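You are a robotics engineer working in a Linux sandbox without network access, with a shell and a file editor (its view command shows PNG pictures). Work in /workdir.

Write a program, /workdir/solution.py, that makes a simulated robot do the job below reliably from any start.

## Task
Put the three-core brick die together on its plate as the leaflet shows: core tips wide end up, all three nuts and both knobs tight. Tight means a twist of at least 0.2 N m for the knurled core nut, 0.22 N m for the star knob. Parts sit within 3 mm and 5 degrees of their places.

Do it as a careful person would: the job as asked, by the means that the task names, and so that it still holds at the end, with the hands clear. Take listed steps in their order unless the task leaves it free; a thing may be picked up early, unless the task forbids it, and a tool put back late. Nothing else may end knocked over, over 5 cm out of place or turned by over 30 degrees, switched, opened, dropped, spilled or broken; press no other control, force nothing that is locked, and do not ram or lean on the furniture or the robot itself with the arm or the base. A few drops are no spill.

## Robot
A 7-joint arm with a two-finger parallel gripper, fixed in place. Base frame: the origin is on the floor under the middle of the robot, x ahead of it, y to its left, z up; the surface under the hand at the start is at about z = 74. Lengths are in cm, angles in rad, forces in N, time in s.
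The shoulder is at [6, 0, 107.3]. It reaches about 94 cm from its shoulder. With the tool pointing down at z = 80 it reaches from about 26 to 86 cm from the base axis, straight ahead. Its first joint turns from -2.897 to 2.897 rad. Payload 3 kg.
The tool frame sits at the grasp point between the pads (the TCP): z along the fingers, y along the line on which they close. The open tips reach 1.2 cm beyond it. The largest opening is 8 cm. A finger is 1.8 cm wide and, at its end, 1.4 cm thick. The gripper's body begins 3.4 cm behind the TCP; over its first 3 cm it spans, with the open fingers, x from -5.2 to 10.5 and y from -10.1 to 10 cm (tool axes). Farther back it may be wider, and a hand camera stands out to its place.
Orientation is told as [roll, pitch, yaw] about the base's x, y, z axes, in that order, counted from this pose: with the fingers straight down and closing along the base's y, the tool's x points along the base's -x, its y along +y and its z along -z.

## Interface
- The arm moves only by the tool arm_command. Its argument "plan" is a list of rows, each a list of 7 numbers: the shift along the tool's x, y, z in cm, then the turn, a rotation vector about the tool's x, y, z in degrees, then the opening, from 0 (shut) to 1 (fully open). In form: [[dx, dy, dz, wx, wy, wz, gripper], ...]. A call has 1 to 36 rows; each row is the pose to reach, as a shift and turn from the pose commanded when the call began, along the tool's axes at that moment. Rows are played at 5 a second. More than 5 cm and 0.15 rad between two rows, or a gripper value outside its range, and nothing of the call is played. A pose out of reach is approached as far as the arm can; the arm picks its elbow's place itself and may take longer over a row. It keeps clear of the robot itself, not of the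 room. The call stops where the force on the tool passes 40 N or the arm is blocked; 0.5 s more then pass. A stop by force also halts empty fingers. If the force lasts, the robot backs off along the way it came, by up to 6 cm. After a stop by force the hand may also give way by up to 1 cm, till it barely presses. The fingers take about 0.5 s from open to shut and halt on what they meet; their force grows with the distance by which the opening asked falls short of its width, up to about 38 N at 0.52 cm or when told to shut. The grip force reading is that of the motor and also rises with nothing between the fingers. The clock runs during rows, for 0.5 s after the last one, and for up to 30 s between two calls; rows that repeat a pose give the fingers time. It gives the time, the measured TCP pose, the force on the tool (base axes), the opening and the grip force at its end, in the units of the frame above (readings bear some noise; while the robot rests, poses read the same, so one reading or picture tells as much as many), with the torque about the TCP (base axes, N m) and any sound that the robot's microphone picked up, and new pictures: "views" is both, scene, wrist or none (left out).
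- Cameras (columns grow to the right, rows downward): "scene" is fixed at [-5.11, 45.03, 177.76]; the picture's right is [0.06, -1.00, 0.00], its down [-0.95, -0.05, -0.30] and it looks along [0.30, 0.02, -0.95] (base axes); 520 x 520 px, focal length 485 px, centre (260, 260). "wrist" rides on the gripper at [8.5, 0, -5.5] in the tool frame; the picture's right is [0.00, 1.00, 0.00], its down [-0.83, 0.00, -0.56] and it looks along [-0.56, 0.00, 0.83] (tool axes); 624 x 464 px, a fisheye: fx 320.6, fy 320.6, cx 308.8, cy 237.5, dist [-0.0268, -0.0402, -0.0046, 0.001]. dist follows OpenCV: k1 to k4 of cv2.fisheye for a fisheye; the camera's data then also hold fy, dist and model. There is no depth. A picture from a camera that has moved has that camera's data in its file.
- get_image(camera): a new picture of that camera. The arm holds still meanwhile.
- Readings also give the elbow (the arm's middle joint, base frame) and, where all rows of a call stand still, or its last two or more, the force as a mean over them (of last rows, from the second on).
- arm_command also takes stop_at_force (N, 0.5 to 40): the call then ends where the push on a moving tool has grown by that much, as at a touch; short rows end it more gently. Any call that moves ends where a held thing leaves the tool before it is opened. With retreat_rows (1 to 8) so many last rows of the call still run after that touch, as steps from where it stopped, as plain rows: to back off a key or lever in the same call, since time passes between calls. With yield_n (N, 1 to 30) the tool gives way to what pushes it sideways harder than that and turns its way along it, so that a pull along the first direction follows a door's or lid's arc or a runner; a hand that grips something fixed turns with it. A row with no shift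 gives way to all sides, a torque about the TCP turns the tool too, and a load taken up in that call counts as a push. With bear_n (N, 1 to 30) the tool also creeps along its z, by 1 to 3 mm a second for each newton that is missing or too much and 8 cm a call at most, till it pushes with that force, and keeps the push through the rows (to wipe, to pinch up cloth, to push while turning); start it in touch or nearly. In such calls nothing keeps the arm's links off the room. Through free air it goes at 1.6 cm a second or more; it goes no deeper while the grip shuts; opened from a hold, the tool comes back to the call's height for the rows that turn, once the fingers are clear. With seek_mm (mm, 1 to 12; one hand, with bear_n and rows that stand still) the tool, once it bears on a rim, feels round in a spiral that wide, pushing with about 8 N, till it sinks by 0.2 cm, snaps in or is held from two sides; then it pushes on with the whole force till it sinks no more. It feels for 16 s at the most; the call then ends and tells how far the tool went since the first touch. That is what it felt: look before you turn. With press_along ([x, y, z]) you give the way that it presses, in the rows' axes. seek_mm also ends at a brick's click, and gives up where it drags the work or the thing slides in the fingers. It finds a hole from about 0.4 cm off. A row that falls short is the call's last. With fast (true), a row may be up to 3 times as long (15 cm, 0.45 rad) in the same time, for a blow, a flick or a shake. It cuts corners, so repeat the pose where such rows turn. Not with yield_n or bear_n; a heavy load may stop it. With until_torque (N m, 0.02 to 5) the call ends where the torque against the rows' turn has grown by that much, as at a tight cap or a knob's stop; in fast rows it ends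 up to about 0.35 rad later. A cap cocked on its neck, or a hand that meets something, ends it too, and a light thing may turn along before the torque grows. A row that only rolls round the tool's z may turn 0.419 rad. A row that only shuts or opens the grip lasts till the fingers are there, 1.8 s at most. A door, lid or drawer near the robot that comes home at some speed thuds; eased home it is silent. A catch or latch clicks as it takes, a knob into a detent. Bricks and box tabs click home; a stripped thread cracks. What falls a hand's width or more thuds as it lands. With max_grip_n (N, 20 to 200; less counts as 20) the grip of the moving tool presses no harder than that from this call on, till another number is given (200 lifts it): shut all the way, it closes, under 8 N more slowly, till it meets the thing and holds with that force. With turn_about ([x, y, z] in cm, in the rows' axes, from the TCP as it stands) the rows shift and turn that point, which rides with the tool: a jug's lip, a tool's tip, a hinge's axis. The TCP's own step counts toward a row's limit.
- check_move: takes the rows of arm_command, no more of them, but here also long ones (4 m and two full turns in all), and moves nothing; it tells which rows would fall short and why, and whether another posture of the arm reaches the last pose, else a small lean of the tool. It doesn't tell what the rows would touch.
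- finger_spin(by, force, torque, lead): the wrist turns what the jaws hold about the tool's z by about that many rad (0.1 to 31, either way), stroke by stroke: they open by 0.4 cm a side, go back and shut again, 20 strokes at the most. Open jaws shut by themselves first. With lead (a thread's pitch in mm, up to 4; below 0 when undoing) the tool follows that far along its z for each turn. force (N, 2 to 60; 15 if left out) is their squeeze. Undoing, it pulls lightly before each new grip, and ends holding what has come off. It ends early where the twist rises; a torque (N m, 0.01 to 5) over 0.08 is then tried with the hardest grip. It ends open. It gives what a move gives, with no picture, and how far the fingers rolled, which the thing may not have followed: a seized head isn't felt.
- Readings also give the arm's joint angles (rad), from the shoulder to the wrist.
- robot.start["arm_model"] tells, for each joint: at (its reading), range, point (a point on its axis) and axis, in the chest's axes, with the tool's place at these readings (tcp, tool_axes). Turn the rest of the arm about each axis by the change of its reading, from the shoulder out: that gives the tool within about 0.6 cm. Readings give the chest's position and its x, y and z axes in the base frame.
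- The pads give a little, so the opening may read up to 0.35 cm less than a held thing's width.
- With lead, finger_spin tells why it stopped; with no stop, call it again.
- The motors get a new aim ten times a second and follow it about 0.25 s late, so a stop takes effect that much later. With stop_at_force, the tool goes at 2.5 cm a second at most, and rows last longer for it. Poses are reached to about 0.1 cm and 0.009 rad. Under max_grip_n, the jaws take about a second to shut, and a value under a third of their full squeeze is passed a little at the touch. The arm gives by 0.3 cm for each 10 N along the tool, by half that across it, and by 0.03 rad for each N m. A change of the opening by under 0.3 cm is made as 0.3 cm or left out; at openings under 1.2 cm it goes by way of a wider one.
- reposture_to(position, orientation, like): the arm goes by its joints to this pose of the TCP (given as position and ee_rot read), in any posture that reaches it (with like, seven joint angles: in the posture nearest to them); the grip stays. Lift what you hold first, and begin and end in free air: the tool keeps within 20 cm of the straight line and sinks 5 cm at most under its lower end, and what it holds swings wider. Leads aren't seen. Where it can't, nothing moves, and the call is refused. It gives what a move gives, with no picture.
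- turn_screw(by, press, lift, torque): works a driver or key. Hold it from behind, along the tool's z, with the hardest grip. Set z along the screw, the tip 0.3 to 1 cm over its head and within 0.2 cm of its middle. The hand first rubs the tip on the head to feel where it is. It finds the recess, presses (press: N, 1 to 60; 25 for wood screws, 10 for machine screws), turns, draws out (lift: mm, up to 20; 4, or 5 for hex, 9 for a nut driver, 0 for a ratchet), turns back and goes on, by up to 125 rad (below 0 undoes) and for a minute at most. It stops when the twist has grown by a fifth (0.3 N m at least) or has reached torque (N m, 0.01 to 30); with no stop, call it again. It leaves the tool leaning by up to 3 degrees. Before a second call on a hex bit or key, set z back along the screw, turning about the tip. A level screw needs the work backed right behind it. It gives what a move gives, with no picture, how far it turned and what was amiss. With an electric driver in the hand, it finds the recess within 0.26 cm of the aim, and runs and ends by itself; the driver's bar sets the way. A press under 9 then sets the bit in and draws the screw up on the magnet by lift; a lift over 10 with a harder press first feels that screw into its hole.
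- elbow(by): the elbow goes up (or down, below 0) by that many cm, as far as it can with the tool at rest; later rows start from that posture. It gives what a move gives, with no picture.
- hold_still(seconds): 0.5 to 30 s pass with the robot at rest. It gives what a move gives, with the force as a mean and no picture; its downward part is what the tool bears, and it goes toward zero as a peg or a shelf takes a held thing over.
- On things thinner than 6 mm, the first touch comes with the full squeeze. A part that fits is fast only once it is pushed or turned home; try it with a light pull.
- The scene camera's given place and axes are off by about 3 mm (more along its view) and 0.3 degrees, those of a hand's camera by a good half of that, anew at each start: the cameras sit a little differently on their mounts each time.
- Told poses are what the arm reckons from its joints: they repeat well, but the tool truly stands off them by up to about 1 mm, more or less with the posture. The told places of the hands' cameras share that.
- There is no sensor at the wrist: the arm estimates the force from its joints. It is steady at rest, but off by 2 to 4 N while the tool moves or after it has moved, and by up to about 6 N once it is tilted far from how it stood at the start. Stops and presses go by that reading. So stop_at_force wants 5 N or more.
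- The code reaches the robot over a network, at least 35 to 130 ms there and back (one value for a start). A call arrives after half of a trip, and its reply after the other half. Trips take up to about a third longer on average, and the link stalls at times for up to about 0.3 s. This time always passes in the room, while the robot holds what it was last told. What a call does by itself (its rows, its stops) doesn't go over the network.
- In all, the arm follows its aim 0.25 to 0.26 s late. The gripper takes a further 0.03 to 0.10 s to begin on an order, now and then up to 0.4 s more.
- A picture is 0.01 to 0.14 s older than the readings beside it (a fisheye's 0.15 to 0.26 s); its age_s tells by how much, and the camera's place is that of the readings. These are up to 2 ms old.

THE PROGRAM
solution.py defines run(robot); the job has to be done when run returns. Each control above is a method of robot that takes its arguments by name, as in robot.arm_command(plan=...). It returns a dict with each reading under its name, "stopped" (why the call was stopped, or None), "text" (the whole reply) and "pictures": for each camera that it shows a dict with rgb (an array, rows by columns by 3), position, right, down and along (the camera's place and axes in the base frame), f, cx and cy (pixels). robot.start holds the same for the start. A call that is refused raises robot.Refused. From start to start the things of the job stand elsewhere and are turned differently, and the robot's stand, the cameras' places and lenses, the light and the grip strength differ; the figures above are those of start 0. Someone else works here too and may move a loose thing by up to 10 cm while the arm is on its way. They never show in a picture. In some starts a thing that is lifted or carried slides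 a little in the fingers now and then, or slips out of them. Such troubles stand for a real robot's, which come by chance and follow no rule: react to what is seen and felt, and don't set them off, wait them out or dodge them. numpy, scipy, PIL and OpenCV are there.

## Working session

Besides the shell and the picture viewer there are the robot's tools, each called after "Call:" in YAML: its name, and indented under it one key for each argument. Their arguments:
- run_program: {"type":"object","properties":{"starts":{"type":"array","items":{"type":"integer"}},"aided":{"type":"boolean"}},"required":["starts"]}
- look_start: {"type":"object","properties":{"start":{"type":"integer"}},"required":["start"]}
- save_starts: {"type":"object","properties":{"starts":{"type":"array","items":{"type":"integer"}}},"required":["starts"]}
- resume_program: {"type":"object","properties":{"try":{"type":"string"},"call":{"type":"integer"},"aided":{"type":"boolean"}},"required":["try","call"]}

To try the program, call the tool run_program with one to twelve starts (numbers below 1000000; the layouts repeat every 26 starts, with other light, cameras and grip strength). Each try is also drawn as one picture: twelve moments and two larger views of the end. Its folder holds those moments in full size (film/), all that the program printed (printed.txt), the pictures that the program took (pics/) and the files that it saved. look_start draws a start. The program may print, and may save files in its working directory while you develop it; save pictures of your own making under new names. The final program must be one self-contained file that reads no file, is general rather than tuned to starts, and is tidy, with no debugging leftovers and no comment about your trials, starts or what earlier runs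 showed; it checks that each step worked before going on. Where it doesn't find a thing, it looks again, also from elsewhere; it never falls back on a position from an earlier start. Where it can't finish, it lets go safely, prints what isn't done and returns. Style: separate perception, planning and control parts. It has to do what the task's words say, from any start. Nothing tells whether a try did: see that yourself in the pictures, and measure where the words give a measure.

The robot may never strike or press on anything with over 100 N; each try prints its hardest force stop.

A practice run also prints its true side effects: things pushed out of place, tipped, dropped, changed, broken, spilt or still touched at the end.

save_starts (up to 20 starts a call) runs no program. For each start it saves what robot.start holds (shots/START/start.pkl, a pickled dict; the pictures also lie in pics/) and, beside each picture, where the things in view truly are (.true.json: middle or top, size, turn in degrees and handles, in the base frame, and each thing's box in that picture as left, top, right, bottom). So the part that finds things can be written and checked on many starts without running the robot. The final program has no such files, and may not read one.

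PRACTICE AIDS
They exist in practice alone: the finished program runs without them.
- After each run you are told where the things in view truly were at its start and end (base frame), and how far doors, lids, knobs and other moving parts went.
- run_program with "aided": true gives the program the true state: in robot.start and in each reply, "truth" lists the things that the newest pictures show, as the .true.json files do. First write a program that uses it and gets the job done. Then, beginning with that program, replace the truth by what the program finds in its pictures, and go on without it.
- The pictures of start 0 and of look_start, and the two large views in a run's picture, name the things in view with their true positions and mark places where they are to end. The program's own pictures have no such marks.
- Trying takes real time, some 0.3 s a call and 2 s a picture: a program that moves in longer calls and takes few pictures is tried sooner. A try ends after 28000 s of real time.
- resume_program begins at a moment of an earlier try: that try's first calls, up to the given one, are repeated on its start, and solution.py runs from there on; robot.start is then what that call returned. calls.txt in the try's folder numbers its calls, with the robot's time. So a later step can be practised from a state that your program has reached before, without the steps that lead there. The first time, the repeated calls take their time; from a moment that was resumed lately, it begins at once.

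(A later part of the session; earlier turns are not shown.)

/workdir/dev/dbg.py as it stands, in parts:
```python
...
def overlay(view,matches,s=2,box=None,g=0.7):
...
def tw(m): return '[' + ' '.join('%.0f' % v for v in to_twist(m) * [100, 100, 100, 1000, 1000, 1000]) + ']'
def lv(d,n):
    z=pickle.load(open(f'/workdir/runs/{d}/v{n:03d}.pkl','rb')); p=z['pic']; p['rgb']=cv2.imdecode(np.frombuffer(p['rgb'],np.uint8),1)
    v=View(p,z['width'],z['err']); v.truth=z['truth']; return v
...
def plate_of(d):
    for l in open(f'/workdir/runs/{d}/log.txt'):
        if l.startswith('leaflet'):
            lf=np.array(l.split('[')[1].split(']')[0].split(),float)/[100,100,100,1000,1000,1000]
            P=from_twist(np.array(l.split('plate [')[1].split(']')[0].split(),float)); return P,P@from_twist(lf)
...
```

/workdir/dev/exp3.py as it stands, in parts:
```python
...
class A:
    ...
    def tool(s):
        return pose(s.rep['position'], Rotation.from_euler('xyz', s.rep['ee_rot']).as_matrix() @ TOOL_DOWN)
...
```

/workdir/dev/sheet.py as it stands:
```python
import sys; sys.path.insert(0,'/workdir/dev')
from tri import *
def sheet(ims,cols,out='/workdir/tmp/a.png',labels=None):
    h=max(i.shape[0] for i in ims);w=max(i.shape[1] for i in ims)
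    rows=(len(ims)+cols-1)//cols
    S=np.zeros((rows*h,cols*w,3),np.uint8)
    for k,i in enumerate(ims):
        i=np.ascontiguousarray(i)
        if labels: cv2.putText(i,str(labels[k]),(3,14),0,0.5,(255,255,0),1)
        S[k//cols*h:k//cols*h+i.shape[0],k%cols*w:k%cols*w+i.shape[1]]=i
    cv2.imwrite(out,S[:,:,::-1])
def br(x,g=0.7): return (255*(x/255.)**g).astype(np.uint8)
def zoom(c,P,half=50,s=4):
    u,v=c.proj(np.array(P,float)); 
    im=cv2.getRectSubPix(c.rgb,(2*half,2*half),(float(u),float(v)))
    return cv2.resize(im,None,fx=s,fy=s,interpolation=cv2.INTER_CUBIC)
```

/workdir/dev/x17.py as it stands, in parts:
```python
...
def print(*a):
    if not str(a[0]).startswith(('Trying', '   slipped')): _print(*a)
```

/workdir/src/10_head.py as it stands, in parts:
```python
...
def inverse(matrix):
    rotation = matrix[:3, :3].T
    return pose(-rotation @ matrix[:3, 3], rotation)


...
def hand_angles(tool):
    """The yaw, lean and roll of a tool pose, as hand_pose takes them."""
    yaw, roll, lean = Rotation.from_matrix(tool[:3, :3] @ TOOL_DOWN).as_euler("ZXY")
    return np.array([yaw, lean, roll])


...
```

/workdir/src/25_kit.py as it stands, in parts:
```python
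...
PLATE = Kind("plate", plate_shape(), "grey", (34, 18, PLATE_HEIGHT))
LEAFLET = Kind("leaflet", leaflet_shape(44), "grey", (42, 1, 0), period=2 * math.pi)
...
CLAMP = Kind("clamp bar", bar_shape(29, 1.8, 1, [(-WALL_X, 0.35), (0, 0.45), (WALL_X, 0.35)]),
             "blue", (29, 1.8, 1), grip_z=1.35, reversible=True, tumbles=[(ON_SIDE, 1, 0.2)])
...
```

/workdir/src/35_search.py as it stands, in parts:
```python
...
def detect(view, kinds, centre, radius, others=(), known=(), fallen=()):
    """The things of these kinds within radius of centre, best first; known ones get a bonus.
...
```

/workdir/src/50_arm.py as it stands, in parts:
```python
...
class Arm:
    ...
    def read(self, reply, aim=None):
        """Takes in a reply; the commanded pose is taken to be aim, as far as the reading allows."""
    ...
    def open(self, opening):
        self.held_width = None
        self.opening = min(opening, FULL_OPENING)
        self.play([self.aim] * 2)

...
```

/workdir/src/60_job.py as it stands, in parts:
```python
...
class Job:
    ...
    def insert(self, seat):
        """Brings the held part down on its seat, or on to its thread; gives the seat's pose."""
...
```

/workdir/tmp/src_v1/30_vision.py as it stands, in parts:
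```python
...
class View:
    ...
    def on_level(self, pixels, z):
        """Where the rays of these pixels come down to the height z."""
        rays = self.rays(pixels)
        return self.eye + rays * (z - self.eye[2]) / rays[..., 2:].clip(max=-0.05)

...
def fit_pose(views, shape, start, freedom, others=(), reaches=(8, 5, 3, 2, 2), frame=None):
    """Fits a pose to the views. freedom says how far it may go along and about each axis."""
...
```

Call:
run_program:
  starts: [79,80,82,84,86,87,88,89,90,94,95,100]
  aided: true

```text
start 79: the program ran to its end; ended at 1690 s after 415 calls; force stops 1, the hardest at 40 N; side effects: none; picture: runs/034_start79/film.png
truly, at the start (base frame, cm): core bridge middle [22.6, 41.0, 77.1], turned -48.0 degrees; core sleeve middle [30.8, 18.6, 74.9], turned 113.0 degrees; core tip middle [42.1, 24.6, 75.1], turned -76.0 degrees; core sleeve middle [56.3, 28.0, 74.9], turned -169.0 degrees; core tip middle [52.7, 36.9, 75.1], turned 98.0 degrees; core sleeve middle [66.1, 10.1, 74.9], turned -30.0 degrees; core tip middle [61.7, 36.1, 75.1], turned 114.0 degrees; short liner middle [8.9, 78.8, 75.5], turned 20.0 degrees; short liner middle [2.7, 47.1, 75.5], turned -59.0 degrees; short liner middle [37.6, 65.8, 75.5], turned -19.0 degrees; short liner middle [23.0, 72.6, 75.5], turned 103.0 degrees; long liner middle [5.5, 58.7, 75.5], turned -37.0 degrees; clamp bar middle [17.8, 30.0, 74.5], turned -52.0 degrees; long liner middle [12.0, 64.9, 75.5], turned -82.0 degrees; clamp bar middle [23.8, 32.7, 74.5], turned -46.0 degrees; knurled core nut middle [60.7, 16.8, 74.6], turned 116.0 degrees
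truly, at the end (base frame, cm): core bridge middle [34.4, 48.5, 78.0], turned -45.0 degrees; core tip middle [29.4, 53.6, 79.0], turned -153.0 degrees; core tip middle [39.5, 43.4, 79.0], turned 28.0 degrees; core tip middle [34.5, 48.5, 79.0], turned 118.0 degrees; short liner middle [44.1, 48.7, 77.7], turned -45.0 degrees; short liner middle [34.7, 58.2, 77.7], turned -45.0 degrees; short liner middle [24.8, 48.4, 77.7], turned 135.0 degrees; short liner middle [34.3, 39.0, 77.7], turned 135.0 degrees; long liner middle [24.8, 58.2, 77.7], turned -135.0 degrees; clamp bar middle [29.6, 43.8, 79.7], turned -45.0 degrees; long liner middle [44.1, 38.9, 77.7], turned -135.0 degrees; clamp bar middle [39.3, 53.4, 79.7], turned -45.0 degrees; knurled core nut middle [34.4, 48.5, 80.8], turned 80.0 degrees; knurled core nut middle [29.4, 53.6, 80.8], turned 87.0 degrees; knurled core nut middle [39.5, 43.4, 80.8], turned -45.0 degrees; star knob middle [29.5, 43.7, 81.0], turned 67.0 degrees
The die is assembled.

start 80: the program ran to its end; ended at 1718 s after 473 calls; force stops 1, the hardest at 40 N; side effects: none; picture: runs/034_start80/film.png
truly, at the start (base frame, cm): core bridge middle [34.9, 35.7, 77.1], turned -44.0 degrees; core sleeve middle [67.3, 43.4, 74.9], turned -175.0 degrees; core tip middle [59.8, 21.9, 75.1], turned -15.0 degrees; core sleeve middle [55.8, 27.3, 74.9], turned 40.0 degrees; core tip middle [69.2, 24.9, 75.1], turned 85.0 degrees; core sleeve middle [62.0, 50.9, 74.9], turned 10.0 degrees; core tip middle [85.6, 29.2, 75.1], turned -46.0 degrees; short liner middle [26.7, 62.2, 75.5], turned -49.0 degrees; short liner middle [35.2, 70.7, 75.5], turned 140.0 degrees; short liner middle [18.5, 61.8,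 75.5], turned -56.0 degrees; short liner middle [24.9, 82.1, 75.5], turned 80.0 degrees; long liner middle [12.5, 49.6, 75.5], turned -29.0 degrees; clamp bar middle [28.9, 27.8, 74.5], turned -47.0 degrees; long liner middle [16.8, 54.4, 75.5], turned -48.0 degrees; clamp bar middle [31.8, 32.5, 74.5], turned -41.0 degrees; knurled core nut middle [49.4, 23.5, 74.6], turned 56.0 degrees
truly, at the end (base frame, cm): core bridge middle [45.0, 45.1, 78.0], turned -45.0 degrees; core tip middle [40.0, 50.2, 79.0], turned -6.0 degrees; core tip middle [45.0, 45.1, 79.0], turned 83.0 degrees; core tip middle [50.1, 40.0, 79.0], turned 177.0 degrees; short liner middle [35.5, 44.9, 77.7], turned -45.0 degrees; short liner middle [45.3, 54.6, 77.7], turned 135.0 degrees; short liner middle [44.8, 35.5, 77.7], turned -45.0 degrees; short liner middle [54.7, 45.2, 77.7], turned 135.0 degrees; long liner middle [54.6, 35.4, 77.7], turned -135.0 degrees; clamp bar middle [40.1, 40.2, 79.7], turned -45.0 degrees; long liner middle [35.4, 54.7, 77.7], turned -135.0 degrees; clamp bar middle [50.0, 49.9, 79.7], turned -45.0 degrees; knurled core nut middle [40.0, 50.2, 80.8], turned 20.0 degrees; knurled core nut middle [45.0, 45.1, 80.8], turned -49.0 degrees; knurled core nut middle [50.1, 39.9, 80.8], turned 85.0 degrees; star knob middle [49.9, 49.9, 81.0], turned -176.0 degrees
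Trying again at the core nut: the part slipped out of the fingers.
   slipped at 791.9 [69.48 36.59 78.8 ] plate frame [23.17 11.42  4.81]
Trying again at the clamp bar: the fingers did not shut on the clamp bar.
The die is assembled.

start 82: the program ran to its end; ended at 1609 s after 420 calls; force stops 0; side effects: none; picture: runs/034_start82/film.png
truly, at the start (base frame, cm): core bridge middle [29.1, 36.1, 77.1], turned -48.0 degrees; core sleeve middle [65.3, 34.3, 74.9], turned 8.0 degrees; core tip middle [51.9, 13.9, 75.1], turned -134.0 degrees; core sleeve middle [47.4, 52.3, 74.9], turned -90.0 degrees; core tip middle [57.9, 30.9, 75.1], turned 128.0 degrees; core sleeve middle [79.5, 26.4, 74.9], turned -150.0 degrees; core tip middle [65.7, 28.2, 75.1], turned -41.0 degrees; short liner middle [20.9, 68.8, 75.5], turned 143.0 degrees; short liner middle [17.3, 62.2, 75.5], turned -19.0 degrees; short liner middle [26.5, 70.2, 75.5], turned 137.0 degrees; short liner middle [29.6, 78.6, 75.5], turned -79.0 degrees; long liner middle [-2.0, 60.5, 75.5], turned 133.0 degrees; clamp bar middle [20.8, 29.7, 74.5], turned 131.0 degrees; long liner middle [9.3, 57.3, 75.5], turned -53.0 degrees; clamp bar middle [24.0, 33.8, 74.5], turned -46.0 degrees; knurled core nut middle [41.5, 13.5, 74.6], turned -112.0 degrees
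truly, at the end (base frame, cm): core bridge middle [38.0, 45.0, 78.0], turned -45.0 degrees; core tip middle [32.9, 50.2, 79.0], turned -136.0 degrees; core tip middle [43.1, 39.9, 79.0], turned 111.0 degrees; core tip middle [38.0, 45.0, 79.0], turned -43.0 degrees; short liner middle [37.9, 35.4, 77.7], turned 135.0 degrees; short liner middle [28.4, 44.8, 77.7], turned 135.0 degrees; short liner middle [38.2, 54.6, 77.7], turned 135.0 degrees; short liner middle [47.6, 45.1, 77.7], turned -45.0 degrees; long liner middle [28.3, 54.6, 77.7], turned 45.0 degrees; clamp bar middle [33.1, 40.2, 79.7], turned 135.0 degrees; long liner middle [47.6, 35.4, 77.7], turned -135.0 degrees; clamp bar middle [42.9, 49.9, 79.7], turned -45.0 degrees; knurled core nut middle [32.9, 50.1, 80.8], turned -101.0 degrees; knurled core nut middle [38.0, 45.0, 80.8], turned -157.0 degrees; knurled core nut middle [43.0, 39.9, 80.8], turned -20.0 degrees; star knob middle [42.8, 49.9, 81.0], turned 3.0 degrees
Trying again at the core sleeve: the core sleeve is not between the fingers.
The die is assembled.

start 84: the program ran to its end; ended at 1886 s after 509 calls; force stops 0; side effects: none; picture: runs/034_start84/film.png
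truly, at the start (base frame, cm): core bridge middle [29.6, 34.8, 77.1], turned -50.0 degrees; core sleeve middle [56.5, 14.4, 74.9], turned -151.0 degrees; core tip middle [53.0, 17.7, 75.1], turned -59.0 degrees; core sleeve middle [80.7, 19.8, 74.9], turned 50.0 degrees; core tip middle [50.7, 25.5, 75.1], turned -42.0 degrees; core sleeve middle [41.3, 18.8, 74.9], turned -72.0 degrees; core tip middle [65.9, 35.8, 75.1], turned -151.0 degrees; short liner middle [21.7, 83.1, 75.5], turned -161.0 degrees; short liner middle [18.0, 62.5, 75.5], turned 119.0 degrees; short liner middle [20.3, 69.1, 75.5], turned -42.0 degrees; short liner middle [26.9, 72.9, 75.5], turned -26.0 degrees; long liner middle [7.6, 52.3, 75.5], turned -39.0 degrees; clamp bar middle [12.9, 37.7, 74.5], turned -50.0 degrees; long liner middle [8.3, 58.6, 75.5], turned -51.0 degrees; clamp bar middle [25.5, 32.5, 74.5], turned -45.0 degrees; knurled core nut middle [59.4, 4.8, 74.6], turned -54.0 degrees
truly, at the end (base frame, cm): core bridge middle [37.9, 45.0, 78.0], turned -45.0 degrees; core tip middle [32.8, 50.1, 79.0], turned -62.0 degrees; core tip middle [37.9, 45.0, 79.0], turned -29.0 degrees; core tip middle [43.0, 39.9, 79.0], turned -149.0 degrees; short liner middle [47.6, 45.2, 77.7], turned 135.0 degrees; short liner middle [28.4, 44.9, 77.7], turned 135.0 degrees; short liner middle [37.8, 35.4, 77.7], turned -45.0 degrees; short liner middle [38.1, 54.6, 77.7], turned -45.0 degrees; long liner middle [28.3, 54.6, 77.7], turned -135.0 degrees; clamp bar middle [33.1, 40.1, 79.7], turned -45.0 degrees; long liner middle [47.6, 35.4, 77.7], turned 45.0 degrees; clamp bar middle [42.8, 49.9, 79.7], turned -45.0 degrees; knurled core nut middle [32.8, 50.1, 80.8], turned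 -72.0 degrees; knurled core nut middle [43.0, 39.9, 80.8], turned 40.0 degrees; knurled core nut middle [37.9, 45.0, 80.8], turned 69.0 degrees; star knob middle [33.1, 40.2, 81.0], turned -123.0 degrees
Trying again at the core sleeve: the part slipped out of the fingers.
   slipped at 193.2 [80.68 19.64 79.64] plate frame [48.06 12.41  5.66]
Trying again at the core sleeve: the part slipped out of the fingers.
   slipped at 216.8 [78.71 20.77 79.78] plate frame [45.87 11.81  5.8 ]
Trying again at the long liner: the part slipped out of the fingers.
   slipped at 1169.7 [22.05 55.86 81.92] plate frame [-18.95  -3.68   7.93]
Trying again at the long liner: the long liner sits askew in the fingers.
Trying again at the clamp bar: the clamp bar is not between the fingers.
The die is assembled.

start 86: the program ran to its end; ended at 1785 s after 444 calls; force stops 0; side effects: none; picture: runs/034_start86/film.png
truly, at the start (base frame, cm): core bridge middle [41.6, 13.8, 77.1], turned -87.0 degrees; core sleeve middle [45.1, -14.8, 74.9], turned 44.0 degrees; core tip middle [57.7, -17.5, 75.1], turned -76.0 degrees; core sleeve middle [66.5, -1.5, 74.9], turned -177.0 degrees; core tip middle [63.2, -17.2, 75.1], turned -85.0 degrees; core sleeve middle [47.8, -21.7, 74.9], turned 35.0 degrees; core tip middle [70.7, -29.2, 75.1], turned 16.0 degrees; short liner middle [71.4, 38.9, 75.5], turned 65.0 degrees; short liner middle [49.2, 31.8, 75.5], turned 62.0 degrees; short liner middle [57.9, 35.2, 75.5], turned -81.0 degrees; short liner middle [64.6, 31.8, 75.5], turned -86.0 degrees; long liner middle [41.3, 38.8, 75.5], turned 78.0 degrees; clamp bar middle [31.7, -1.3, 74.5], turned 88.0 degrees; long liner middle [34.0, 35.0, 75.5],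 turned 84.0 degrees; clamp bar middle [35.7, 7.6, 74.5], turned -90.0 degrees; knurled core nut middle [39.7, -16.5, 74.6], turned 13.0 degrees
truly, at the end (base frame, cm): core bridge middle [53.7, 5.1, 78.0], turned -90.0 degrees; core tip middle [53.7, 12.3, 79.0], turned -96.0 degrees; core tip middle [53.7, 5.2, 79.0], turned -78.0 degrees; core tip middle [53.6, -2.0, 79.0], turned 15.0 degrees; short liner middle [60.6, 11.8, 77.7], turned 90.0 degrees; short liner middle [46.8, 11.7, 77.7], turned 90.0 degrees; short liner middle [60.6, -1.6, 77.7], turned -90.0 degrees; short liner middle [46.8, -1.6, 77.7], turned -90.0 degrees; long liner middle [53.7, -8.5, 77.7], turned 0.0 degrees; clamp bar middle [46.8, 5.1, 79.7], turned 90.0 degrees; long liner middle [53.7, 18.7, 77.7], turned 0.0 degrees; clamp bar middle [60.5, 5.1, 79.7], turned -90.0 degrees; knurled core nut middle [53.7, 12.3, 80.8], turned 4.0 degrees; knurled core nut middle [53.7, 5.1, 80.8], turned -107.0 degrees; knurled core nut middle [53.6, -2.1, 80.8], turned 167.0 degrees; star knob middle [46.8, 5.1, 81.0], turned 167.0 degrees
The die is assembled.

start 87: the program ran to its end; ended at 1676 s after 432 calls; force stops 0; side effects: none; picture: runs/034_start87/film.png
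truly, at the start (base frame, cm): core bridge middle [39.7, -25.2, 77.1], turned -137.0 degrees; core sleeve middle [51.7, -49.6, 74.9], turned 177.0 degrees; core tip middle [23.2, -52.6, 75.1], turned 159.0 degrees; core sleeve middle [13.8, -36.2, 74.9], turned 19.0 degrees; core tip middle [32.3, -48.3, 75.1], turned 25.0 degrees; core sleeve middle [27.4, -73.2, 74.9], turned -95.0 degrees; core tip middle [38.7, -73.2, 75.1], turned -49.0 degrees; short liner middle [81.6, -26.9, 75.5], turned 18.0 degrees; short liner middle [70.9, -7.7, 75.5], turned 65.0 degrees; short liner middle [69.5, -18.8, 75.5], turned -138.0 degrees; short liner middle [75.4, -21.8, 75.5], turned -133.0 degrees; long liner middle [49.9, -5.2, 75.5], turned -124.0 degrees; clamp bar middle [25.1, -22.4, 74.5], turned 46.0 degrees; long liner middle [58.7, -4.3, 75.5], turned -140.0 degrees; clamp bar middle [33.6, -23.0, 74.5], turned -136.0 degrees; knurled core nut middle [11.1, -52.1, 74.6], turned 111.0 degrees
truly, at the end (base frame, cm): core bridge middle [48.6, -34.4, 78.0], turned -135.0 degrees; core tip middle [53.7, -29.3, 79.0], turned 157.0 degrees; core tip middle [48.6, -34.4, 79.0], turned 84.0 degrees; core tip middle [43.5, -39.5, 79.0], turned -51.0 degrees; short liner middle [48.8, -44.0, 77.7], turned -135.0 degrees; short liner middle [39.0, -34.2, 77.7], turned 45.0 degrees; short liner middle [48.5, -24.8, 77.7], turned -135.0 degrees; short liner middle [58.1, -34.6, 77.7], turned -135.0 degrees; long liner middle [39.0, -44.0, 77.7], turned 135.0 degrees; clamp bar middle [43.8, -29.5, 79.7], turned 45.0 degrees; long liner middle [58.3, -24.8, 77.7], turned 135.0 degrees; clamp bar middle [53.5, -39.3, 79.7], turned -135.0 degrees; knurled core nut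 middle [48.6, -34.4, 80.8], turned 92.0 degrees; knurled core nut middle [53.7, -29.3, 80.8], turned -164.0 degrees; knurled core nut middle [43.5, -39.4, 80.8], turned -131.0 degrees; star knob middle [43.7, -29.6, 81.0], turned -110.0 degrees
The die is assembled.

start 88: the program ran to its end; ended at 1604 s after 405 calls; force stops 0; side effects: none; picture: runs/034_start88/film.png
truly, at the start (base frame, cm): core bridge middle [36.5, 35.0, 77.1], turned -41.0 degrees; core sleeve middle [72.7, 20.9, 74.9], turned 139.0 degrees; core tip middle [59.4, 14.4, 75.1], turned 50.0 degrees; core sleeve middle [69.4, 32.2, 74.9], turned 65.0 degrees; core tip middle [66.3, 23.8, 75.1], turned -35.0 degrees; core sleeve middle [46.3, 17.1, 74.9], turned -149.0 degrees; core tip middle [63.9, 30.0, 75.1], turned -172.0 degrees; short liner middle [15.0, 62.1, 75.5], turned 135.0 degrees; short liner middle [2.9, 55.8, 75.5], turned 136.0 degrees; short liner middle [25.0, 70.3, 75.5], turned -47.0 degrees; short liner middle [36.0, 75.0, 75.5], turned 64.0 degrees; long liner middle [12.2, 55.9, 75.5], turned -33.0 degrees; clamp bar middle [27.2, 28.4, 74.5], turned -42.0 degrees; long liner middle [15.9, 69.0, 75.5], turned 125.0 degrees; clamp bar middle [32.4, 30.8, 74.5], turned -46.0 degrees; knurled core nut middle [54.9, 9.1, 74.6], turned 84.0 degrees
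truly, at the end (base frame, cm): core bridge middle [45.0, 45.0, 78.0], turned -45.0 degrees; core sleeve middle [45.0, 45.1, 77.0], turned 152.0 degrees; core tip middle [39.9, 50.2, 79.0], turned 48.0 degrees; core sleeve middle [50.0, 39.9, 77.0], turned -46.0 degrees; core tip middle [45.0, 45.1, 79.0], turned -38.0 degrees; core sleeve middle [39.9, 50.2, 77.0], turned -120.0 degrees; core tip middle [50.0, 39.9, 79.0], turned 74.0 degrees; short liner middle [45.3, 54.6, 77.7], turned 135.0 degrees; short liner middle [44.9, 35.4, 77.7], turned 135.0 degrees; short liner middle [35.5, 44.9, 77.7], turned -45.0 degrees; short liner middle [54.7, 45.2, 77.7], turned 135.0 degrees; long liner middle [35.4, 54.7, 77.7], turned -135.0 degrees; clamp bar middle [40.1, 40.2, 79.7], turned -45.0 degrees; long liner middle [54.7, 35.4, 77.7], turned 45.0 degrees; clamp bar middle [49.9, 49.9, 79.7], turned -45.0 degrees; knurled core nut middle [40.0, 50.2, 80.8], turned 63.0 degrees
The die is assembled.

start 89: the program ran to its end; ended at 1658 s after 427 calls; force stops 0; side effects: none; picture: runs/034_start89/film.png
truly, at the start (base frame, cm): core bridge middle [34.7, -22.6, 77.1], turned -133.0 degrees; core sleeve middle [8.9, -62.0, 74.9], turned 134.0 degrees; core tip middle [21.1, -47.5, 75.1], turned -120.0 degrees; core sleeve middle [14.2, -37.9, 74.9], turned -93.0 degrees; core tip middle [28.7, -57.6, 75.1], turned -142.0 degrees; core sleeve middle [43.9, -53.1, 74.9], turned 147.0 degrees; core tip middle [32.1, -48.0, 75.1], turned -18.0 degrees; short liner middle [61.1, -6.7, 75.5], turned -131.0 degrees; short liner middle [65.3, -12.3, 75.5], turned -139.0 degrees; short liner middle [68.7, -21.6, 75.5], turned -76.0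 degrees; short liner middle [81.6, -20.8, 75.5], turned 106.0 degrees; long liner middle [54.8, 4.1, 75.5], turned -135.0 degrees; clamp bar middle [18.7, -23.5, 74.5], turned -141.0 degrees; long liner middle [53.2, -4.3, 75.5], turned -142.0 degrees; clamp bar middle [33.6, -17.8, 74.5], turned -135.0 degrees; knurled core nut middle [24.0, -41.4, 74.6], turned -89.0 degrees
truly, at the end (base frame, cm): core bridge middle [45.0, -30.9, 78.0], turned -135.0 degrees; core sleeve middle [39.9, -35.9, 77.0], turned 148.0 degrees; core tip middle [50.1, -25.9, 79.0], turned -122.0 degrees; core sleeve middle [50.1, -25.9, 77.0], turned -94.0 degrees; core tip middle [45.0, -30.9, 79.0], turned -145.0 degrees; core sleeve middle [45.0, -30.9, 77.0], turned 146.0 degrees; core tip middle [39.9, -35.9, 79.0], turned -82.0 degrees; short liner middle [35.4, -30.8, 77.7], turned -135.0 degrees; short liner middle [54.6, -31.1, 77.7], turned -135.0 degrees; short liner middle [45.2, -40.5, 77.7], turned -135.0 degrees; short liner middle [44.9, -21.4, 77.7], turned -135.0 degrees; long liner middle [54.7, -21.3, 77.7], turned 135.0 degrees; clamp bar middle [40.1, -26.0, 79.7], turned -135.0 degrees; long liner middle [35.4, -40.5, 77.7], turned 135.0 degrees; clamp bar middle [49.8, -35.8, 79.7], turned -135.0 degrees; knurled core nut middle [50.1, -25.9, 80.8], turned -73.0 degrees
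The die is assembled.

start 90: the program ran to its end; ended at 1931 s after 485 calls; force stops 0; side effects: none; picture: runs/034_start90/film.png
truly, at the start (base frame, cm): core bridge middle [39.7, -16.2, 77.1], turned -134.0 degrees; core sleeve middle [21.6, -35.8, 74.9], turned 98.0 degrees; core tip middle [22.4, -42.2, 75.1], turned 112.0 degrees; core sleeve middle [11.2, -46.4, 74.9], turned -21.0 degrees; core tip middle [35.1, -48.8, 75.1], turned -142.0 degrees; core sleeve middle [35.6, -58.7, 74.9], turned -20.0 degrees; core tip middle [27.4, -66.4, 75.1], turned 28.0 degrees; short liner middle [65.2, 0.8, 75.5], turned -153.0 degrees; short liner middle [78.1, -15.9, 75.5], turned 131.0 degrees; short liner middle [49.4, 8.5, 75.5], turned -116.0 degrees; short liner middle [67.6, -13.8, 75.5], turned -31.0 degrees; long liner middle [54.3, 4.7, 75.5], turned -129.0 degrees; clamp bar middle [28.8, -16.2, 74.5], turned -133.0 degrees; long liner middle [57.6, 1.3, 75.5], turned -134.0 degrees; clamp bar middle [35.4, -15.0, 74.5], turned -135.0 degrees; knurled core nut middle [28.0, -52.6, 74.6], turned 160.0 degrees
truly, at the end (base frame, cm): core bridge middle [48.5, -27.4, 78.0], turned -135.0 degrees; core tip middle [53.6, -22.3, 79.0], turned 111.0 degrees; core tip middle [48.5, -27.4, 79.0], turned -114.0 degrees; core tip middle [43.3, -32.5, 79.0], turned 26.0 degrees; short liner middle [38.9, -27.2, 77.7], turned -135.0 degrees; short liner middle [48.4, -17.8, 77.7], turned -135.0 degrees; short liner middle [48.7, -37.0, 77.7], turned -135.0 degrees; short liner middle [58.2, -27.6, 77.7], turned 45.0 degrees; long liner middle [58.2, -17.8, 77.7], turned 135.0 degrees; clamp bar middle [43.7, -22.5, 79.7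], turned -135.0 degrees; long liner middle [38.9, -37.0, 77.7], turned 135.0 degrees; clamp bar middle [53.4, -32.3, 79.7], turned -135.0 degrees; knurled core nut middle [48.5, -27.4, 80.8], turned 123.0 degrees; knurled core nut middle [53.6, -22.4, 80.8], turned 14.0 degrees; knurled core nut middle [43.4, -32.5, 80.8], turned 76.0 degrees; star knob middle [43.7, -22.5, 81.0], turned 3.0 degrees
The die is assembled.

start 94: the program ran to its end; ended at 1609 s after 429 calls; force stops 0; side effects: none; picture: runs/034_start94/film.png
truly, at the start (base frame, cm): core bridge middle [38.4, 34.1, 77.1], turned -48.0 degrees; core sleeve middle [66.4, 29.0, 74.9], turned 14.0 degrees; core tip middle [50.5, 10.2, 75.1], turned 72.0 degrees; core sleeve middle [70.9, 38.4, 74.9], turned 132.0 degrees; core tip middle [61.7, 24.3, 75.1], turned 59.0 degrees; core sleeve middle [64.0, 19.0, 74.9], turned 159.0 degrees; core tip middle [65.4, 35.5, 75.1], turned 120.0 degrees; short liner middle [25.5, 80.8, 75.5], turned 53.0 degrees; short liner middle [19.4, 66.3, 75.5], turned -55.0 degrees; short liner middle [28.2, 65.7, 75.5], turned 132.0 degrees; short liner middle [39.9, 78.5, 75.5], turned -95.0 degrees; long liner middle [5.1, 60.3, 75.5], turned 17.0 degrees; clamp bar middle [22.4, 34.1, 74.5], turned -47.0 degrees; long liner middle [22.2, 52.2, 75.5], turned -125.0 degrees; clamp bar middle [31.9, 33.2, 74.5], turned -40.0 degrees; knurled core nut middle [43.5, 17.9, 74.6], turned 101.0 degrees
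truly, at the end (base frame, cm): core bridge middle [45.0, 45.0, 78.0], turned -45.0 degrees; core tip middle [40.0, 50.1, 79.0], turned 71.0 degrees; core tip middle [45.0, 45.1, 79.0], turned 58.0 degrees; core tip middle [50.0, 39.9, 79.0], turned 162.0 degrees; short liner middle [45.2, 54.7, 77.7], turned 135.0 degrees; short liner middle [35.4, 44.9, 77.7], turned -45.0 degrees; short liner middle [44.9, 35.5, 77.7], turned 135.0 degrees; short liner middle [54.6, 45.1, 77.7], turned -45.0 degrees; long liner middle [35.4, 54.7, 77.7], turned -135.0 degrees; clamp bar middle [40.1, 40.2, 79.7], turned -45.0 degrees; long liner middle [54.6, 35.4, 77.7], turned -135.0 degrees; clamp bar middle [49.9, 49.9, 79.7], turned -45.0 degrees; knurled core nut middle [40.0, 50.2, 80.8], turned 79.0 degrees; knurled core nut middle [50.1, 39.9, 80.8], turned 11.0 degrees; knurled core nut middle [45.0, 45.0, 80.8], turned -88.0 degrees; star knob middle [49.9, 49.9, 81.0], turned -87.0 degrees
The die is assembled.

start 95: the program ran to its end; ended at 1398 s after 408 calls; force stops 1, the hardest at 40 N; side effects: none; picture: runs/034_start95/film.png
truly, at the start (base frame, cm): core bridge middle [22.6, 41.7, 77.1], turned -49.0 degrees; core sleeve middle [60.1, 19.0, 74.9], turned -157.0 degrees; core tip middle [33.4, 25.4, 75.1], turned -25.0 degrees; core sleeve middle [70.2, 43.7, 74.9], turned 5.0 degrees; core tip middle [50.9, 32.4, 75.1], turned -51.0 degrees; core sleeve middle [35.6, 20.8, 74.9], turned 34.0 degrees; core tip middle [60.6, 41.4, 75.1], turned 115.0 degrees; short liner middle [24.4, 82.2, 75.5], turned -31.0 degrees; short liner middle [6.9, 61.0, 75.5], turned 79.0 degrees; short liner middle [44.8, 58.6, 75.5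], turned 126.0 degrees; short liner middle [18.4, 70.0, 75.5], turned -32.0 degrees; long liner middle [-3.7, 55.5, 75.5], turned 124.0 degrees; clamp bar middle [39.4, 10.4, 74.5], turned -44.0 degrees; long liner middle [3.7, 73.9, 75.5], turned -139.0 degrees; clamp bar middle [16.5, 37.6, 74.5], turned -46.0 degrees; knurled core nut middle [51.9, 10.2, 74.6], turned 12.0 degrees
truly, at the end (base frame, cm): core bridge middle [34.4, 48.6, 78.0], turned -45.0 degrees; core sleeve middle [34.3, 48.6, 77.0], turned 91.0 degrees; core tip middle [29.3, 53.8, 79.0], turned -177.0 degrees; core sleeve middle [39.5, 43.5, 77.0], turned -178.0 degrees; core tip middle [34.3, 48.6, 79.0], turned -175.0 degrees; core sleeve middle [29.3, 53.8, 77.0], turned -141.0 degrees; core tip middle [39.5, 43.5, 79.0], turned -65.0 degrees; short liner middle [44.1, 48.8, 77.7], turned -45.0 degrees; short liner middle [34.2, 39.0, 77.7], turned 135.0 degrees; short liner middle [24.8, 48.5, 77.7], turned -45.0 degrees; short liner middle [34.6, 58.3, 77.7], turned -45.0 degrees; long liner middle [24.8, 58.3, 77.7], turned 45.0 degrees; clamp bar middle [29.5, 43.8, 79.7], turned 135.0 degrees; long liner middle [44.0, 39.0, 77.7], turned -135.0 degrees; clamp bar middle [16.5, 37.6, 74.5], turned -46.0 degrees; knurled core nut middle [29.3, 53.8, 80.8], turned 8.0 degrees
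Trying again at the short liner: the short liner is not between the fingers.
Trying again at the clamp bar: the fingers did not get down to the clamp bar.
Trying again at the clamp bar: the clamp bar is not between the fingers.
Trying again at the clamp bar: the clamp bar is not between the fingers.
Trying again at the clamp bar: the clamp bar is not between the fingers.
Stopped: no clamp bar was found that can be gripped. Not mounted: clamp bar, star knob, star knob.

start 100: the program ran to its end; ended at 1987 s after 466 calls; force stops 0; side effects: none; picture: runs/034_start100/film.png
truly, at the start (base frame, cm): core bridge middle [38.0, 34.1, 77.1], turned -49.0 degrees; core sleeve middle [52.2, 58.6, 74.9], turned -57.0 degrees; core tip middle [61.9, 13.7, 75.1], turned 112.0 degrees; core sleeve middle [73.4, 12.4, 74.9], turned 91.0 degrees; core tip middle [66.2, 20.2, 75.1], turned -76.0 degrees; core sleeve middle [54.2, 53.8, 74.9], turned -160.0 degrees; core tip middle [63.3, 33.9, 75.1], turned -57.0 degrees; short liner middle [22.8, 59.2, 75.5], turned 119.0 degrees; short liner middle [14.8, 52.2, 75.5], turned -45.0 degrees; short liner middle [29.8, 69.1, 75.5], turned 4.0 degrees; short liner middle [34.7, 83.3, 75.5], turned 117.0 degrees; long liner middle [3.7, 54.3, 75.5], turned 153.0 degrees; clamp bar middle [29.0, 28.8, 74.5], turned -52.0 degrees; long liner middle [18.3, 54.0, 75.5], turned -45.0 degrees; clamp bar middle [32.5, 32.5, 74.5], turned -45.0 degrees; knurled core nut middle [68.8, 8.2, 74.6], turned -110.0 degrees
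truly, at the end (base frame, cm): core bridge middle [45.0, 45.1, 78.0], turned -45.0 degrees; core tip middle [39.9, 50.2, 79.0], turned 107.0 degrees; core tip middle [45.1, 45.1, 79.0], turned -64.0 degrees; core tip middle [50.1, 40.0, 79.0], turned -2.0 degrees; short liner middle [35.5, 45.0, 77.7], turned 135.0 degrees; short liner middle [45.3, 54.7, 77.7], turned -45.0 degrees; short liner middle [44.9, 35.5, 77.7], turned -45.0 degrees; short liner middle [54.6, 45.2, 77.7], turned 135.0 degrees; long liner middle [54.7, 35.5, 77.7], turned 45.0 degrees; clamp bar middle [40.1, 40.2, 79.7], turned -45.0 degrees; long liner middle [35.5, 54.7, 77.7], turned -135.0 degrees; clamp bar middle [49.9, 50.0, 79.7], turned -45.0 degrees; knurled core nut middle [39.9, 50.2, 80.8], turned -135.0 degrees; knurled core nut middle [45.0, 45.1, 80.8], turned 43.0 degrees; knurled core nut middle [50.1, 40.0, 80.8], turned -176.0 degrees; star knob middle [49.9, 49.9, 81.0], turned -10.0 degrees
The die is assembled.
```

```bash
cd /workdir; grep -A90 -m1 '^clamp bar' runs/034_start95/log.txt | cut -c1-200 | grep -v survey; grep -n -B3 -A4 '40 N' runs/034_start{79,80}/log.txt | cut -c1-200; grep -h -E 'X unwind|unwound|short \[' runs/034*/log.txt | cut -c1-220; grep -c posture runs/034*/log.txt | tr '\n' ' '
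```

```text
clamp bar [ 0.  -6.9] t 1241.7
   Grip [39.42 10.44 74.49] rest 0 r 35 turn -1.07 [0. 0.] open 4.0 regrips 0 cost 0.8
      (v084)
      seen (1.1, 0, array([ 0.07, -0.  ,  0.01]))
      (v085)
      at part 0.68 0.80 [1 0 1 0 -0 -0]
      width 1.78 1.8
      (v086)
      in hand clamp bar firm 0.88 [-1 4 -0 -0 -3 -0]
      SLID 0.88>1.00 [-5 4 -2 -2 -7 -0]
      plate 0.81 828 [-4 -9 9 5 2 -8]
      down -0.03 [-0.6, 0.8, -0.4] [ 0.03  0.05 -0.03]
      (v087)
      plate 0.70 1248 [-5 -7 10 5 1 -6]
      sits 0.92 123 [1 5 -4 -0 0 3]
clamp bar [0.  6.9] t 1274.1
   Grip [16.51 37.79 74.5 ] rest 0 r 39 turn 1.03 [0. 0.] open 4.0 regrips 0 cost 0.2
      (v088)
      seen (1.06, 0, array([ 0.  , -0.04,  0.01]))
      stopped: row 10: the force on the tool passed its limit at 40 N (the read [16.53, 37.78, 75.33] [0.3, 0.9, 1.3] 4.0
SETBACK the fingers did not get down to the clamp bar
      (v089)
      (v090)
   Grip [16.53 37.93 74.52] rest 0 r 39 turn 1.03 [0. 0.] open 4.0 regrips 0 cost 3.2
      (v091)
      seen (1.1, 0, array([-0.01, -0.19,  0.01]))
      (v092)
      at part 0.65 0.09 [-3 -0 4 -0 -0 0]
SETBACK the clamp bar is not between the fingers
      (v093)
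      (v094)
      (v095)
   Grip [16.59 37.74 74.5 ] rest 0 r 39 turn 1.04 [0. 0.] open 4.0 regrips 0 cost 7.3
      (v096)
      seen (1.1, 0, array([-0.07, -0.01,  0.01]))
      (v097)
      at part 0.64 0.10 [-4 -0 6 -0 -0 0]
SETBACK the clamp bar is not between the fingers
      (v098)
      (v099)
      (v100)
      (v101)
   Grip [16.64 37.78 74.5 ] rest 0 r 39 turn 1.04 [0. 0.] open 4.0 regrips 0 cost 9.8
      (v102)
      seen (1.09, 0, array([-0.14, -0.01,  0.01]))
      (v103)
      at part 0.65 0.07 [-3 -0 5 0 -0 0]
SETBACK the clamp bar is not between the fingers
      (v104)
      (v105)
      posture [0.517, -0.485, 0.707, 2.642, 0.628, 0.979, 1.197]
      (v106)
      (v107)
runs/034_start79/log.txt-344-      down -0.04 [0.3, 0.5, 4.5] [-0.    0.01  0.76]
runs/034_start79/log.txt-345-      spin 1558.2 17.802 7 [39.36, 53.49, 81.96] [-0.003, -0.012, -1.314] 5.17 None
runs/034_start79/log.txt-346-      twist 0.3 1.20 31.1 False
runs/034_start79/log.txt:347:      stopped: n the tool passed its limit at 40 N (the readings are from after [39.37, 53.54, 81.51] [0.2, 0.3, -1.4] 7.7
runs/034_start79/log.txt:348:      spin 1634.2 14.835 6 [39.37, 53.54, 81.51] [-0.004, -0.01, 1.076] 7.7 the force on the tool passed its limit at 40 N (the readings are from after the stop); the comm
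runs/034_start79/log.txt-349-      twist 0.3 1.20 31.2 False
runs/034_start79/log.txt-350-      spin 1673.8 2.775 4 [39.3, 53.52, 81.97] [-0.002, -0.004, 2.138] 5.19 the twist at the wrist rose to the torque asked for
runs/034_start79/log.txt-351-      twist 0.45 0.02 31.3 True
runs/034_start79/log.txt-352-      twist 0.45 0.11 30.8 True
--
runs/034_start80/log.txt-351-      seen (1.1, 0, array([-0.01, -0.01, -0.  ]))
runs/034_start80/log.txt-352-      (v100)
runs/034_start80/log.txt-353-      at part 0.97 1.00 [-0 -2 1 -0 0 2]
runs/034_start80/log.txt:354:      stopped: row 1: the force on the tool passed its limit at 40 N (the readi [31.77, 32.43, 75.3] [-0.1, -0.4, 0.2] 2.44
runs/034_start80/log.txt-355-      width 2.44 1.8
runs/034_start80/log.txt-356-SETBACK the fingers did not shut on the clamp bar
runs/034_start80/log.txt-357-      (v101)
runs/034_start80/log.txt-358-   Grip [31.77 32.33 74.48] rest 0 r 41 turn -1.61 [0. 0.] open 4.0 regrips 0 cost 2.5
   X unwind [-0.185, 1.564, 1.613, 1.902, -1.555, 1.609, -3.641] [39.96 50.14 88.79] [-0.92 -0.    0.  ]
      unwound [0.944, -0.387, 0.03, 2.471, 0.016, 1.058, -0.01] [ 29.53  34.8  107.29]
runs/034_start100/log.txt:0 runs/034_start79/log.txt:0 runs/034_start80/log.txt:0 runs/034_start82/log.txt:0 runs/034_start84/log.txt:14 runs/034_start86/log.txt:3 runs/034_start87/log.txt:2 runs/034_start88/log.txt:0 runs/034_start89/log.txt:4 runs/034_start90/log.txt:15 runs/034_start94/log.txt:0 runs/034_start95/log.txt:1 
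```

View /workdir/runs/034_start95/film.png

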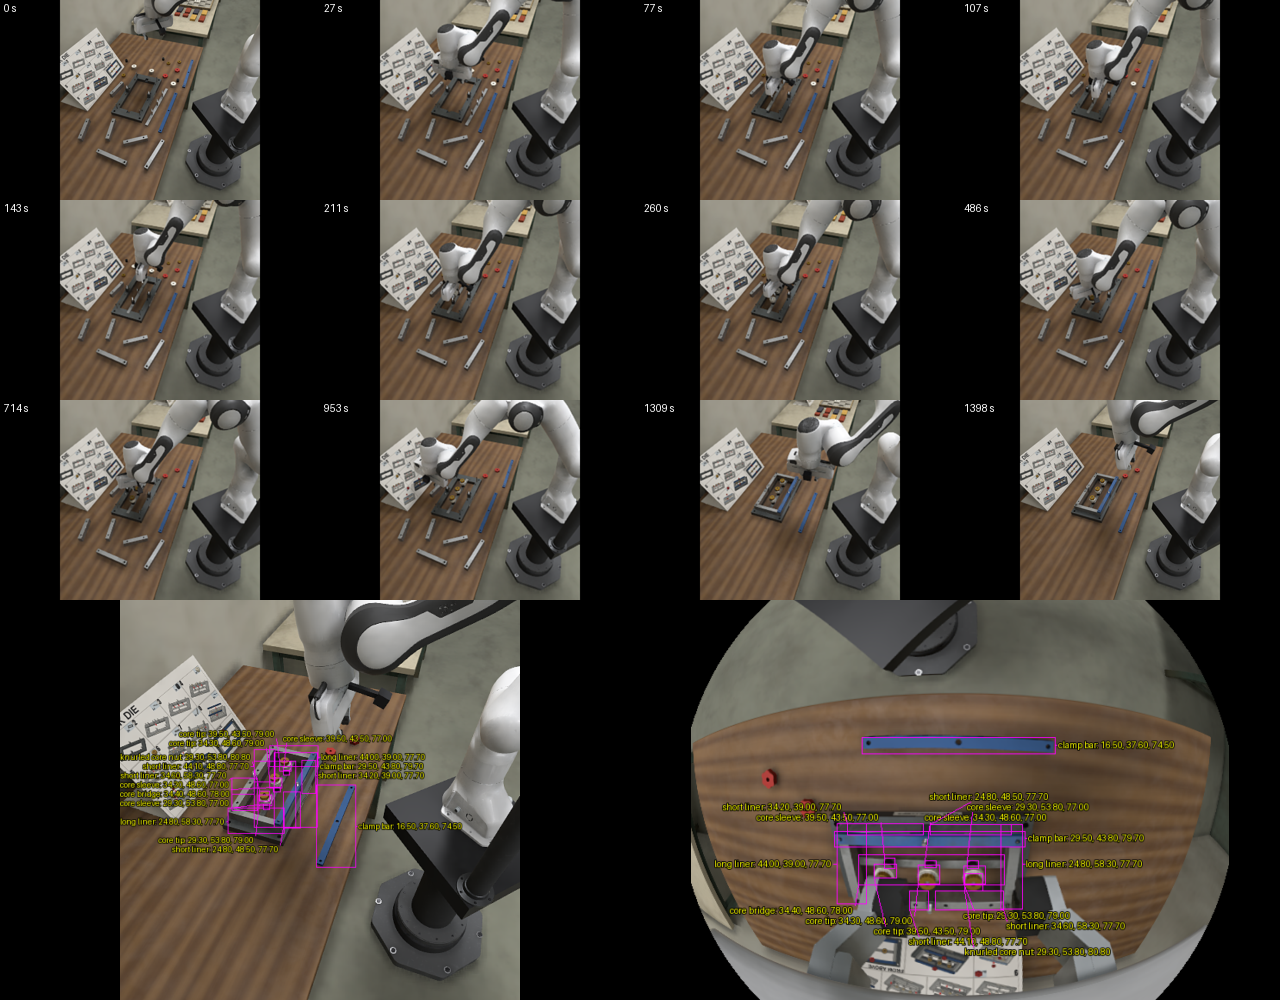

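```bash
cd /workdir; cat > tmp/e3.py <<'P'
import sys; sys.path.insert(0,'/workdir/dev')
exec(open('/workdir/dev/dbg.py').read())
d='034_start95'
P,L=plate_of(d); fx=[(PLATE.shape,P),(LEAFLET.shape,L)]
ims=[]
for a,b in ((84,85),(91,92)):
    v,c=lv(d,a),lv(d,b)
    x=detect(v,[CLAMP],v.on_level(v.centre,74),15,fx)[0]
    freedom = np.array([0.3, 0.3, 0.1, 0, 0, 0.03])
    fit = fit_pose([v, c], CLAMP.shape, x.pose, freedom, fx, (4, 3, 2, 2), x.footing)
    still = fit_pose([c], CLAMP.shape, fit.pose, freedom / 10, fx, (2,), x.footing)
    own = fit_pose([c], CLAMP.shape, fit.pose, freedom, fx, (10,6,4,2,2), x.footing)
    print(fit.support,still.support,still.count,own.support,tw(inverse(fit.pose)@own.pose),c.tool[:3,3],hand_angles(c.tool))
    ims+=[overlay(v,fit.edges,1),overlay(c,still.edges,1)]
print(c.told, lv(d,85).pose)
sheet(ims,2)
P
timeout 200 python tmp/e3.py; grep leaflet runs/034_start95/log.txt; python - <<'P'
import glob,re
for f in sorted(glob.glob('/workdir/runs/034*/log.txt')):
    out=[]
    for l in open(f):
        if l.startswith(('core nut','star knob')): out.append('|'+l[5])
        m=re.match(r'\s+spin \S+ (\S+) (\d+) \[\S+ \S+ (\S+)\]',l)
        if m: out.append('%.0f/%s@%s'%(float(m[1]),m[2],m[3]))
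    print(f[-14:-8],' '.join(out))
P
```

```text
0.6755555272102356 0.8203527927398682 85 0.9971249103546143 [-9 5 -1 -0 0 0] [39.454 10.49  75.316] [-0.769 -0.002  0.003]
0.6519742608070374 0.08660229295492172 85 0.9647058844566345 [1 9 -2 -0 -0 0] [16.549 37.707 75.387] [ 2.334  0.002 -0.003]
[[-0.722 -0.574 -0.386 22.41 ]
 [-0.692  0.597  0.407 31.56 ]
 [-0.003  0.561 -0.828 80.78 ]
 [ 0.     0.     0.     1.   ]] [[ 0.695  0.592  0.408 33.448]
 [ 0.719 -0.574 -0.393 16.149]
 [ 0.002  0.566 -0.824 80.581]
 [ 0.     0.     0.     1.   ]]
leaflet [164 2179 -1 -0 -0 -55] mount [-0.09  0.17  0.22 -0.   -0.   -0.  ] plate [34.453 48.7445 74.0055 0.0004 0.0002 -0.7883]
art100 |n 18/7@81.94 18/7@81.52 7/9@81.72 7/7@81.72 1/2@81.81 |n 18/7@81.93 18/7@81.43 13/8@81.67 |n 18/7@82.0 18/7@81.42 13/8@81.7 |k 18/7@82.03 18/7@81.72 |k 18/7@82.02 18/7@81.55
tart79 |n 18/7@82.0 18/7@81.44 |n 18/7@81.62 18/7@81.46 0/2@81.77 |n 18/7@81.7 18/7@81.39 |k 18/7@81.78 18/7@81.55 |k 18/7@81.96 15/6@81.51 3/4@81.97
tart80 |n 18/7@82.0 18/7@81.46 0/2@81.83 |n 18/7@81.91 18/7@81.53 |n 18/7@81.95 18/7@81.5 |k 18/7@82.0 18/7@81.73 |k 18/7@82.08 18/7@81.68
tart82 |n 18/7@82.01 18/7@81.49 |n 18/7@81.8 18/7@81.55 |n 18/7@81.87 18/7@81.59 |k 18/7@82.08 18/7@81.53 |k 18/7@82.15 18/7@81.79
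tart84 |n 18/7@82.39 18/7@81.67 |n 18/7@82.04 18/7@81.5 |n 18/7@82.1 18/7@81.78 |k 18/7@82.35 18/7@81.96 |k 18/7@82.2 18/7@81.85
tart86 |n 18/7@81.88 18/7@81.63 4/6@81.87 |n 18/7@81.89 18/7@81.63 0/2@81.8 |n 18/7@81.98 18/7@81.6 |k 18/7@82.17 18/7@81.78 |k 18/7@82.26 18/7@81.66
tart87 |n 18/7@82.02 18/7@81.54 |n 18/7@82.01 18/7@81.63 |n 18/7@82.04 18/7@81.59 |k 18/7@82.38 18/7@81.65 |k 18/7@82.39 18/7@81.7
tart88 |n 18/7@81.88 18/7@81.45 |n 18/7@81.91 18/7@81.43 |n 18/7@81.92 18/7@81.32 |k 18/7@82.02 18/7@81.68 |k 18/7@82.08 18/7@81.59
tart89 |n 18/7@81.98 18/7@81.46 |n 18/7@81.97 18/7@81.47 |n 18/7@81.92 18/7@81.46 |k 18/7@82.09 18/7@81.74 |k 18/7@82.12 18/7@81.62
tart90 |n 18/7@81.92 18/7@81.68 |n 18/7@82.02 18/7@81.6 |n 18/7@82.0 18/7@81.57 |k 18/7@82.11 18/7@81.69 |k 18/7@82.23 18/7@81.82
tart94 |n 18/7@82.01 18/7@81.55 0/2@81.8 |n 18/7@82.0 18/7@81.48 |n 18/7@82.03 18/7@81.57 |k 18/7@82.03 18/7@81.66 |k 18/7@82.19 17/8@81.69
tart95 |n 18/7@81.8 18/7@81.43 |n 18/7@81.83 18/7@81.51 0/2@81.83 |n 18/7@81.88 18/7@81.42
```

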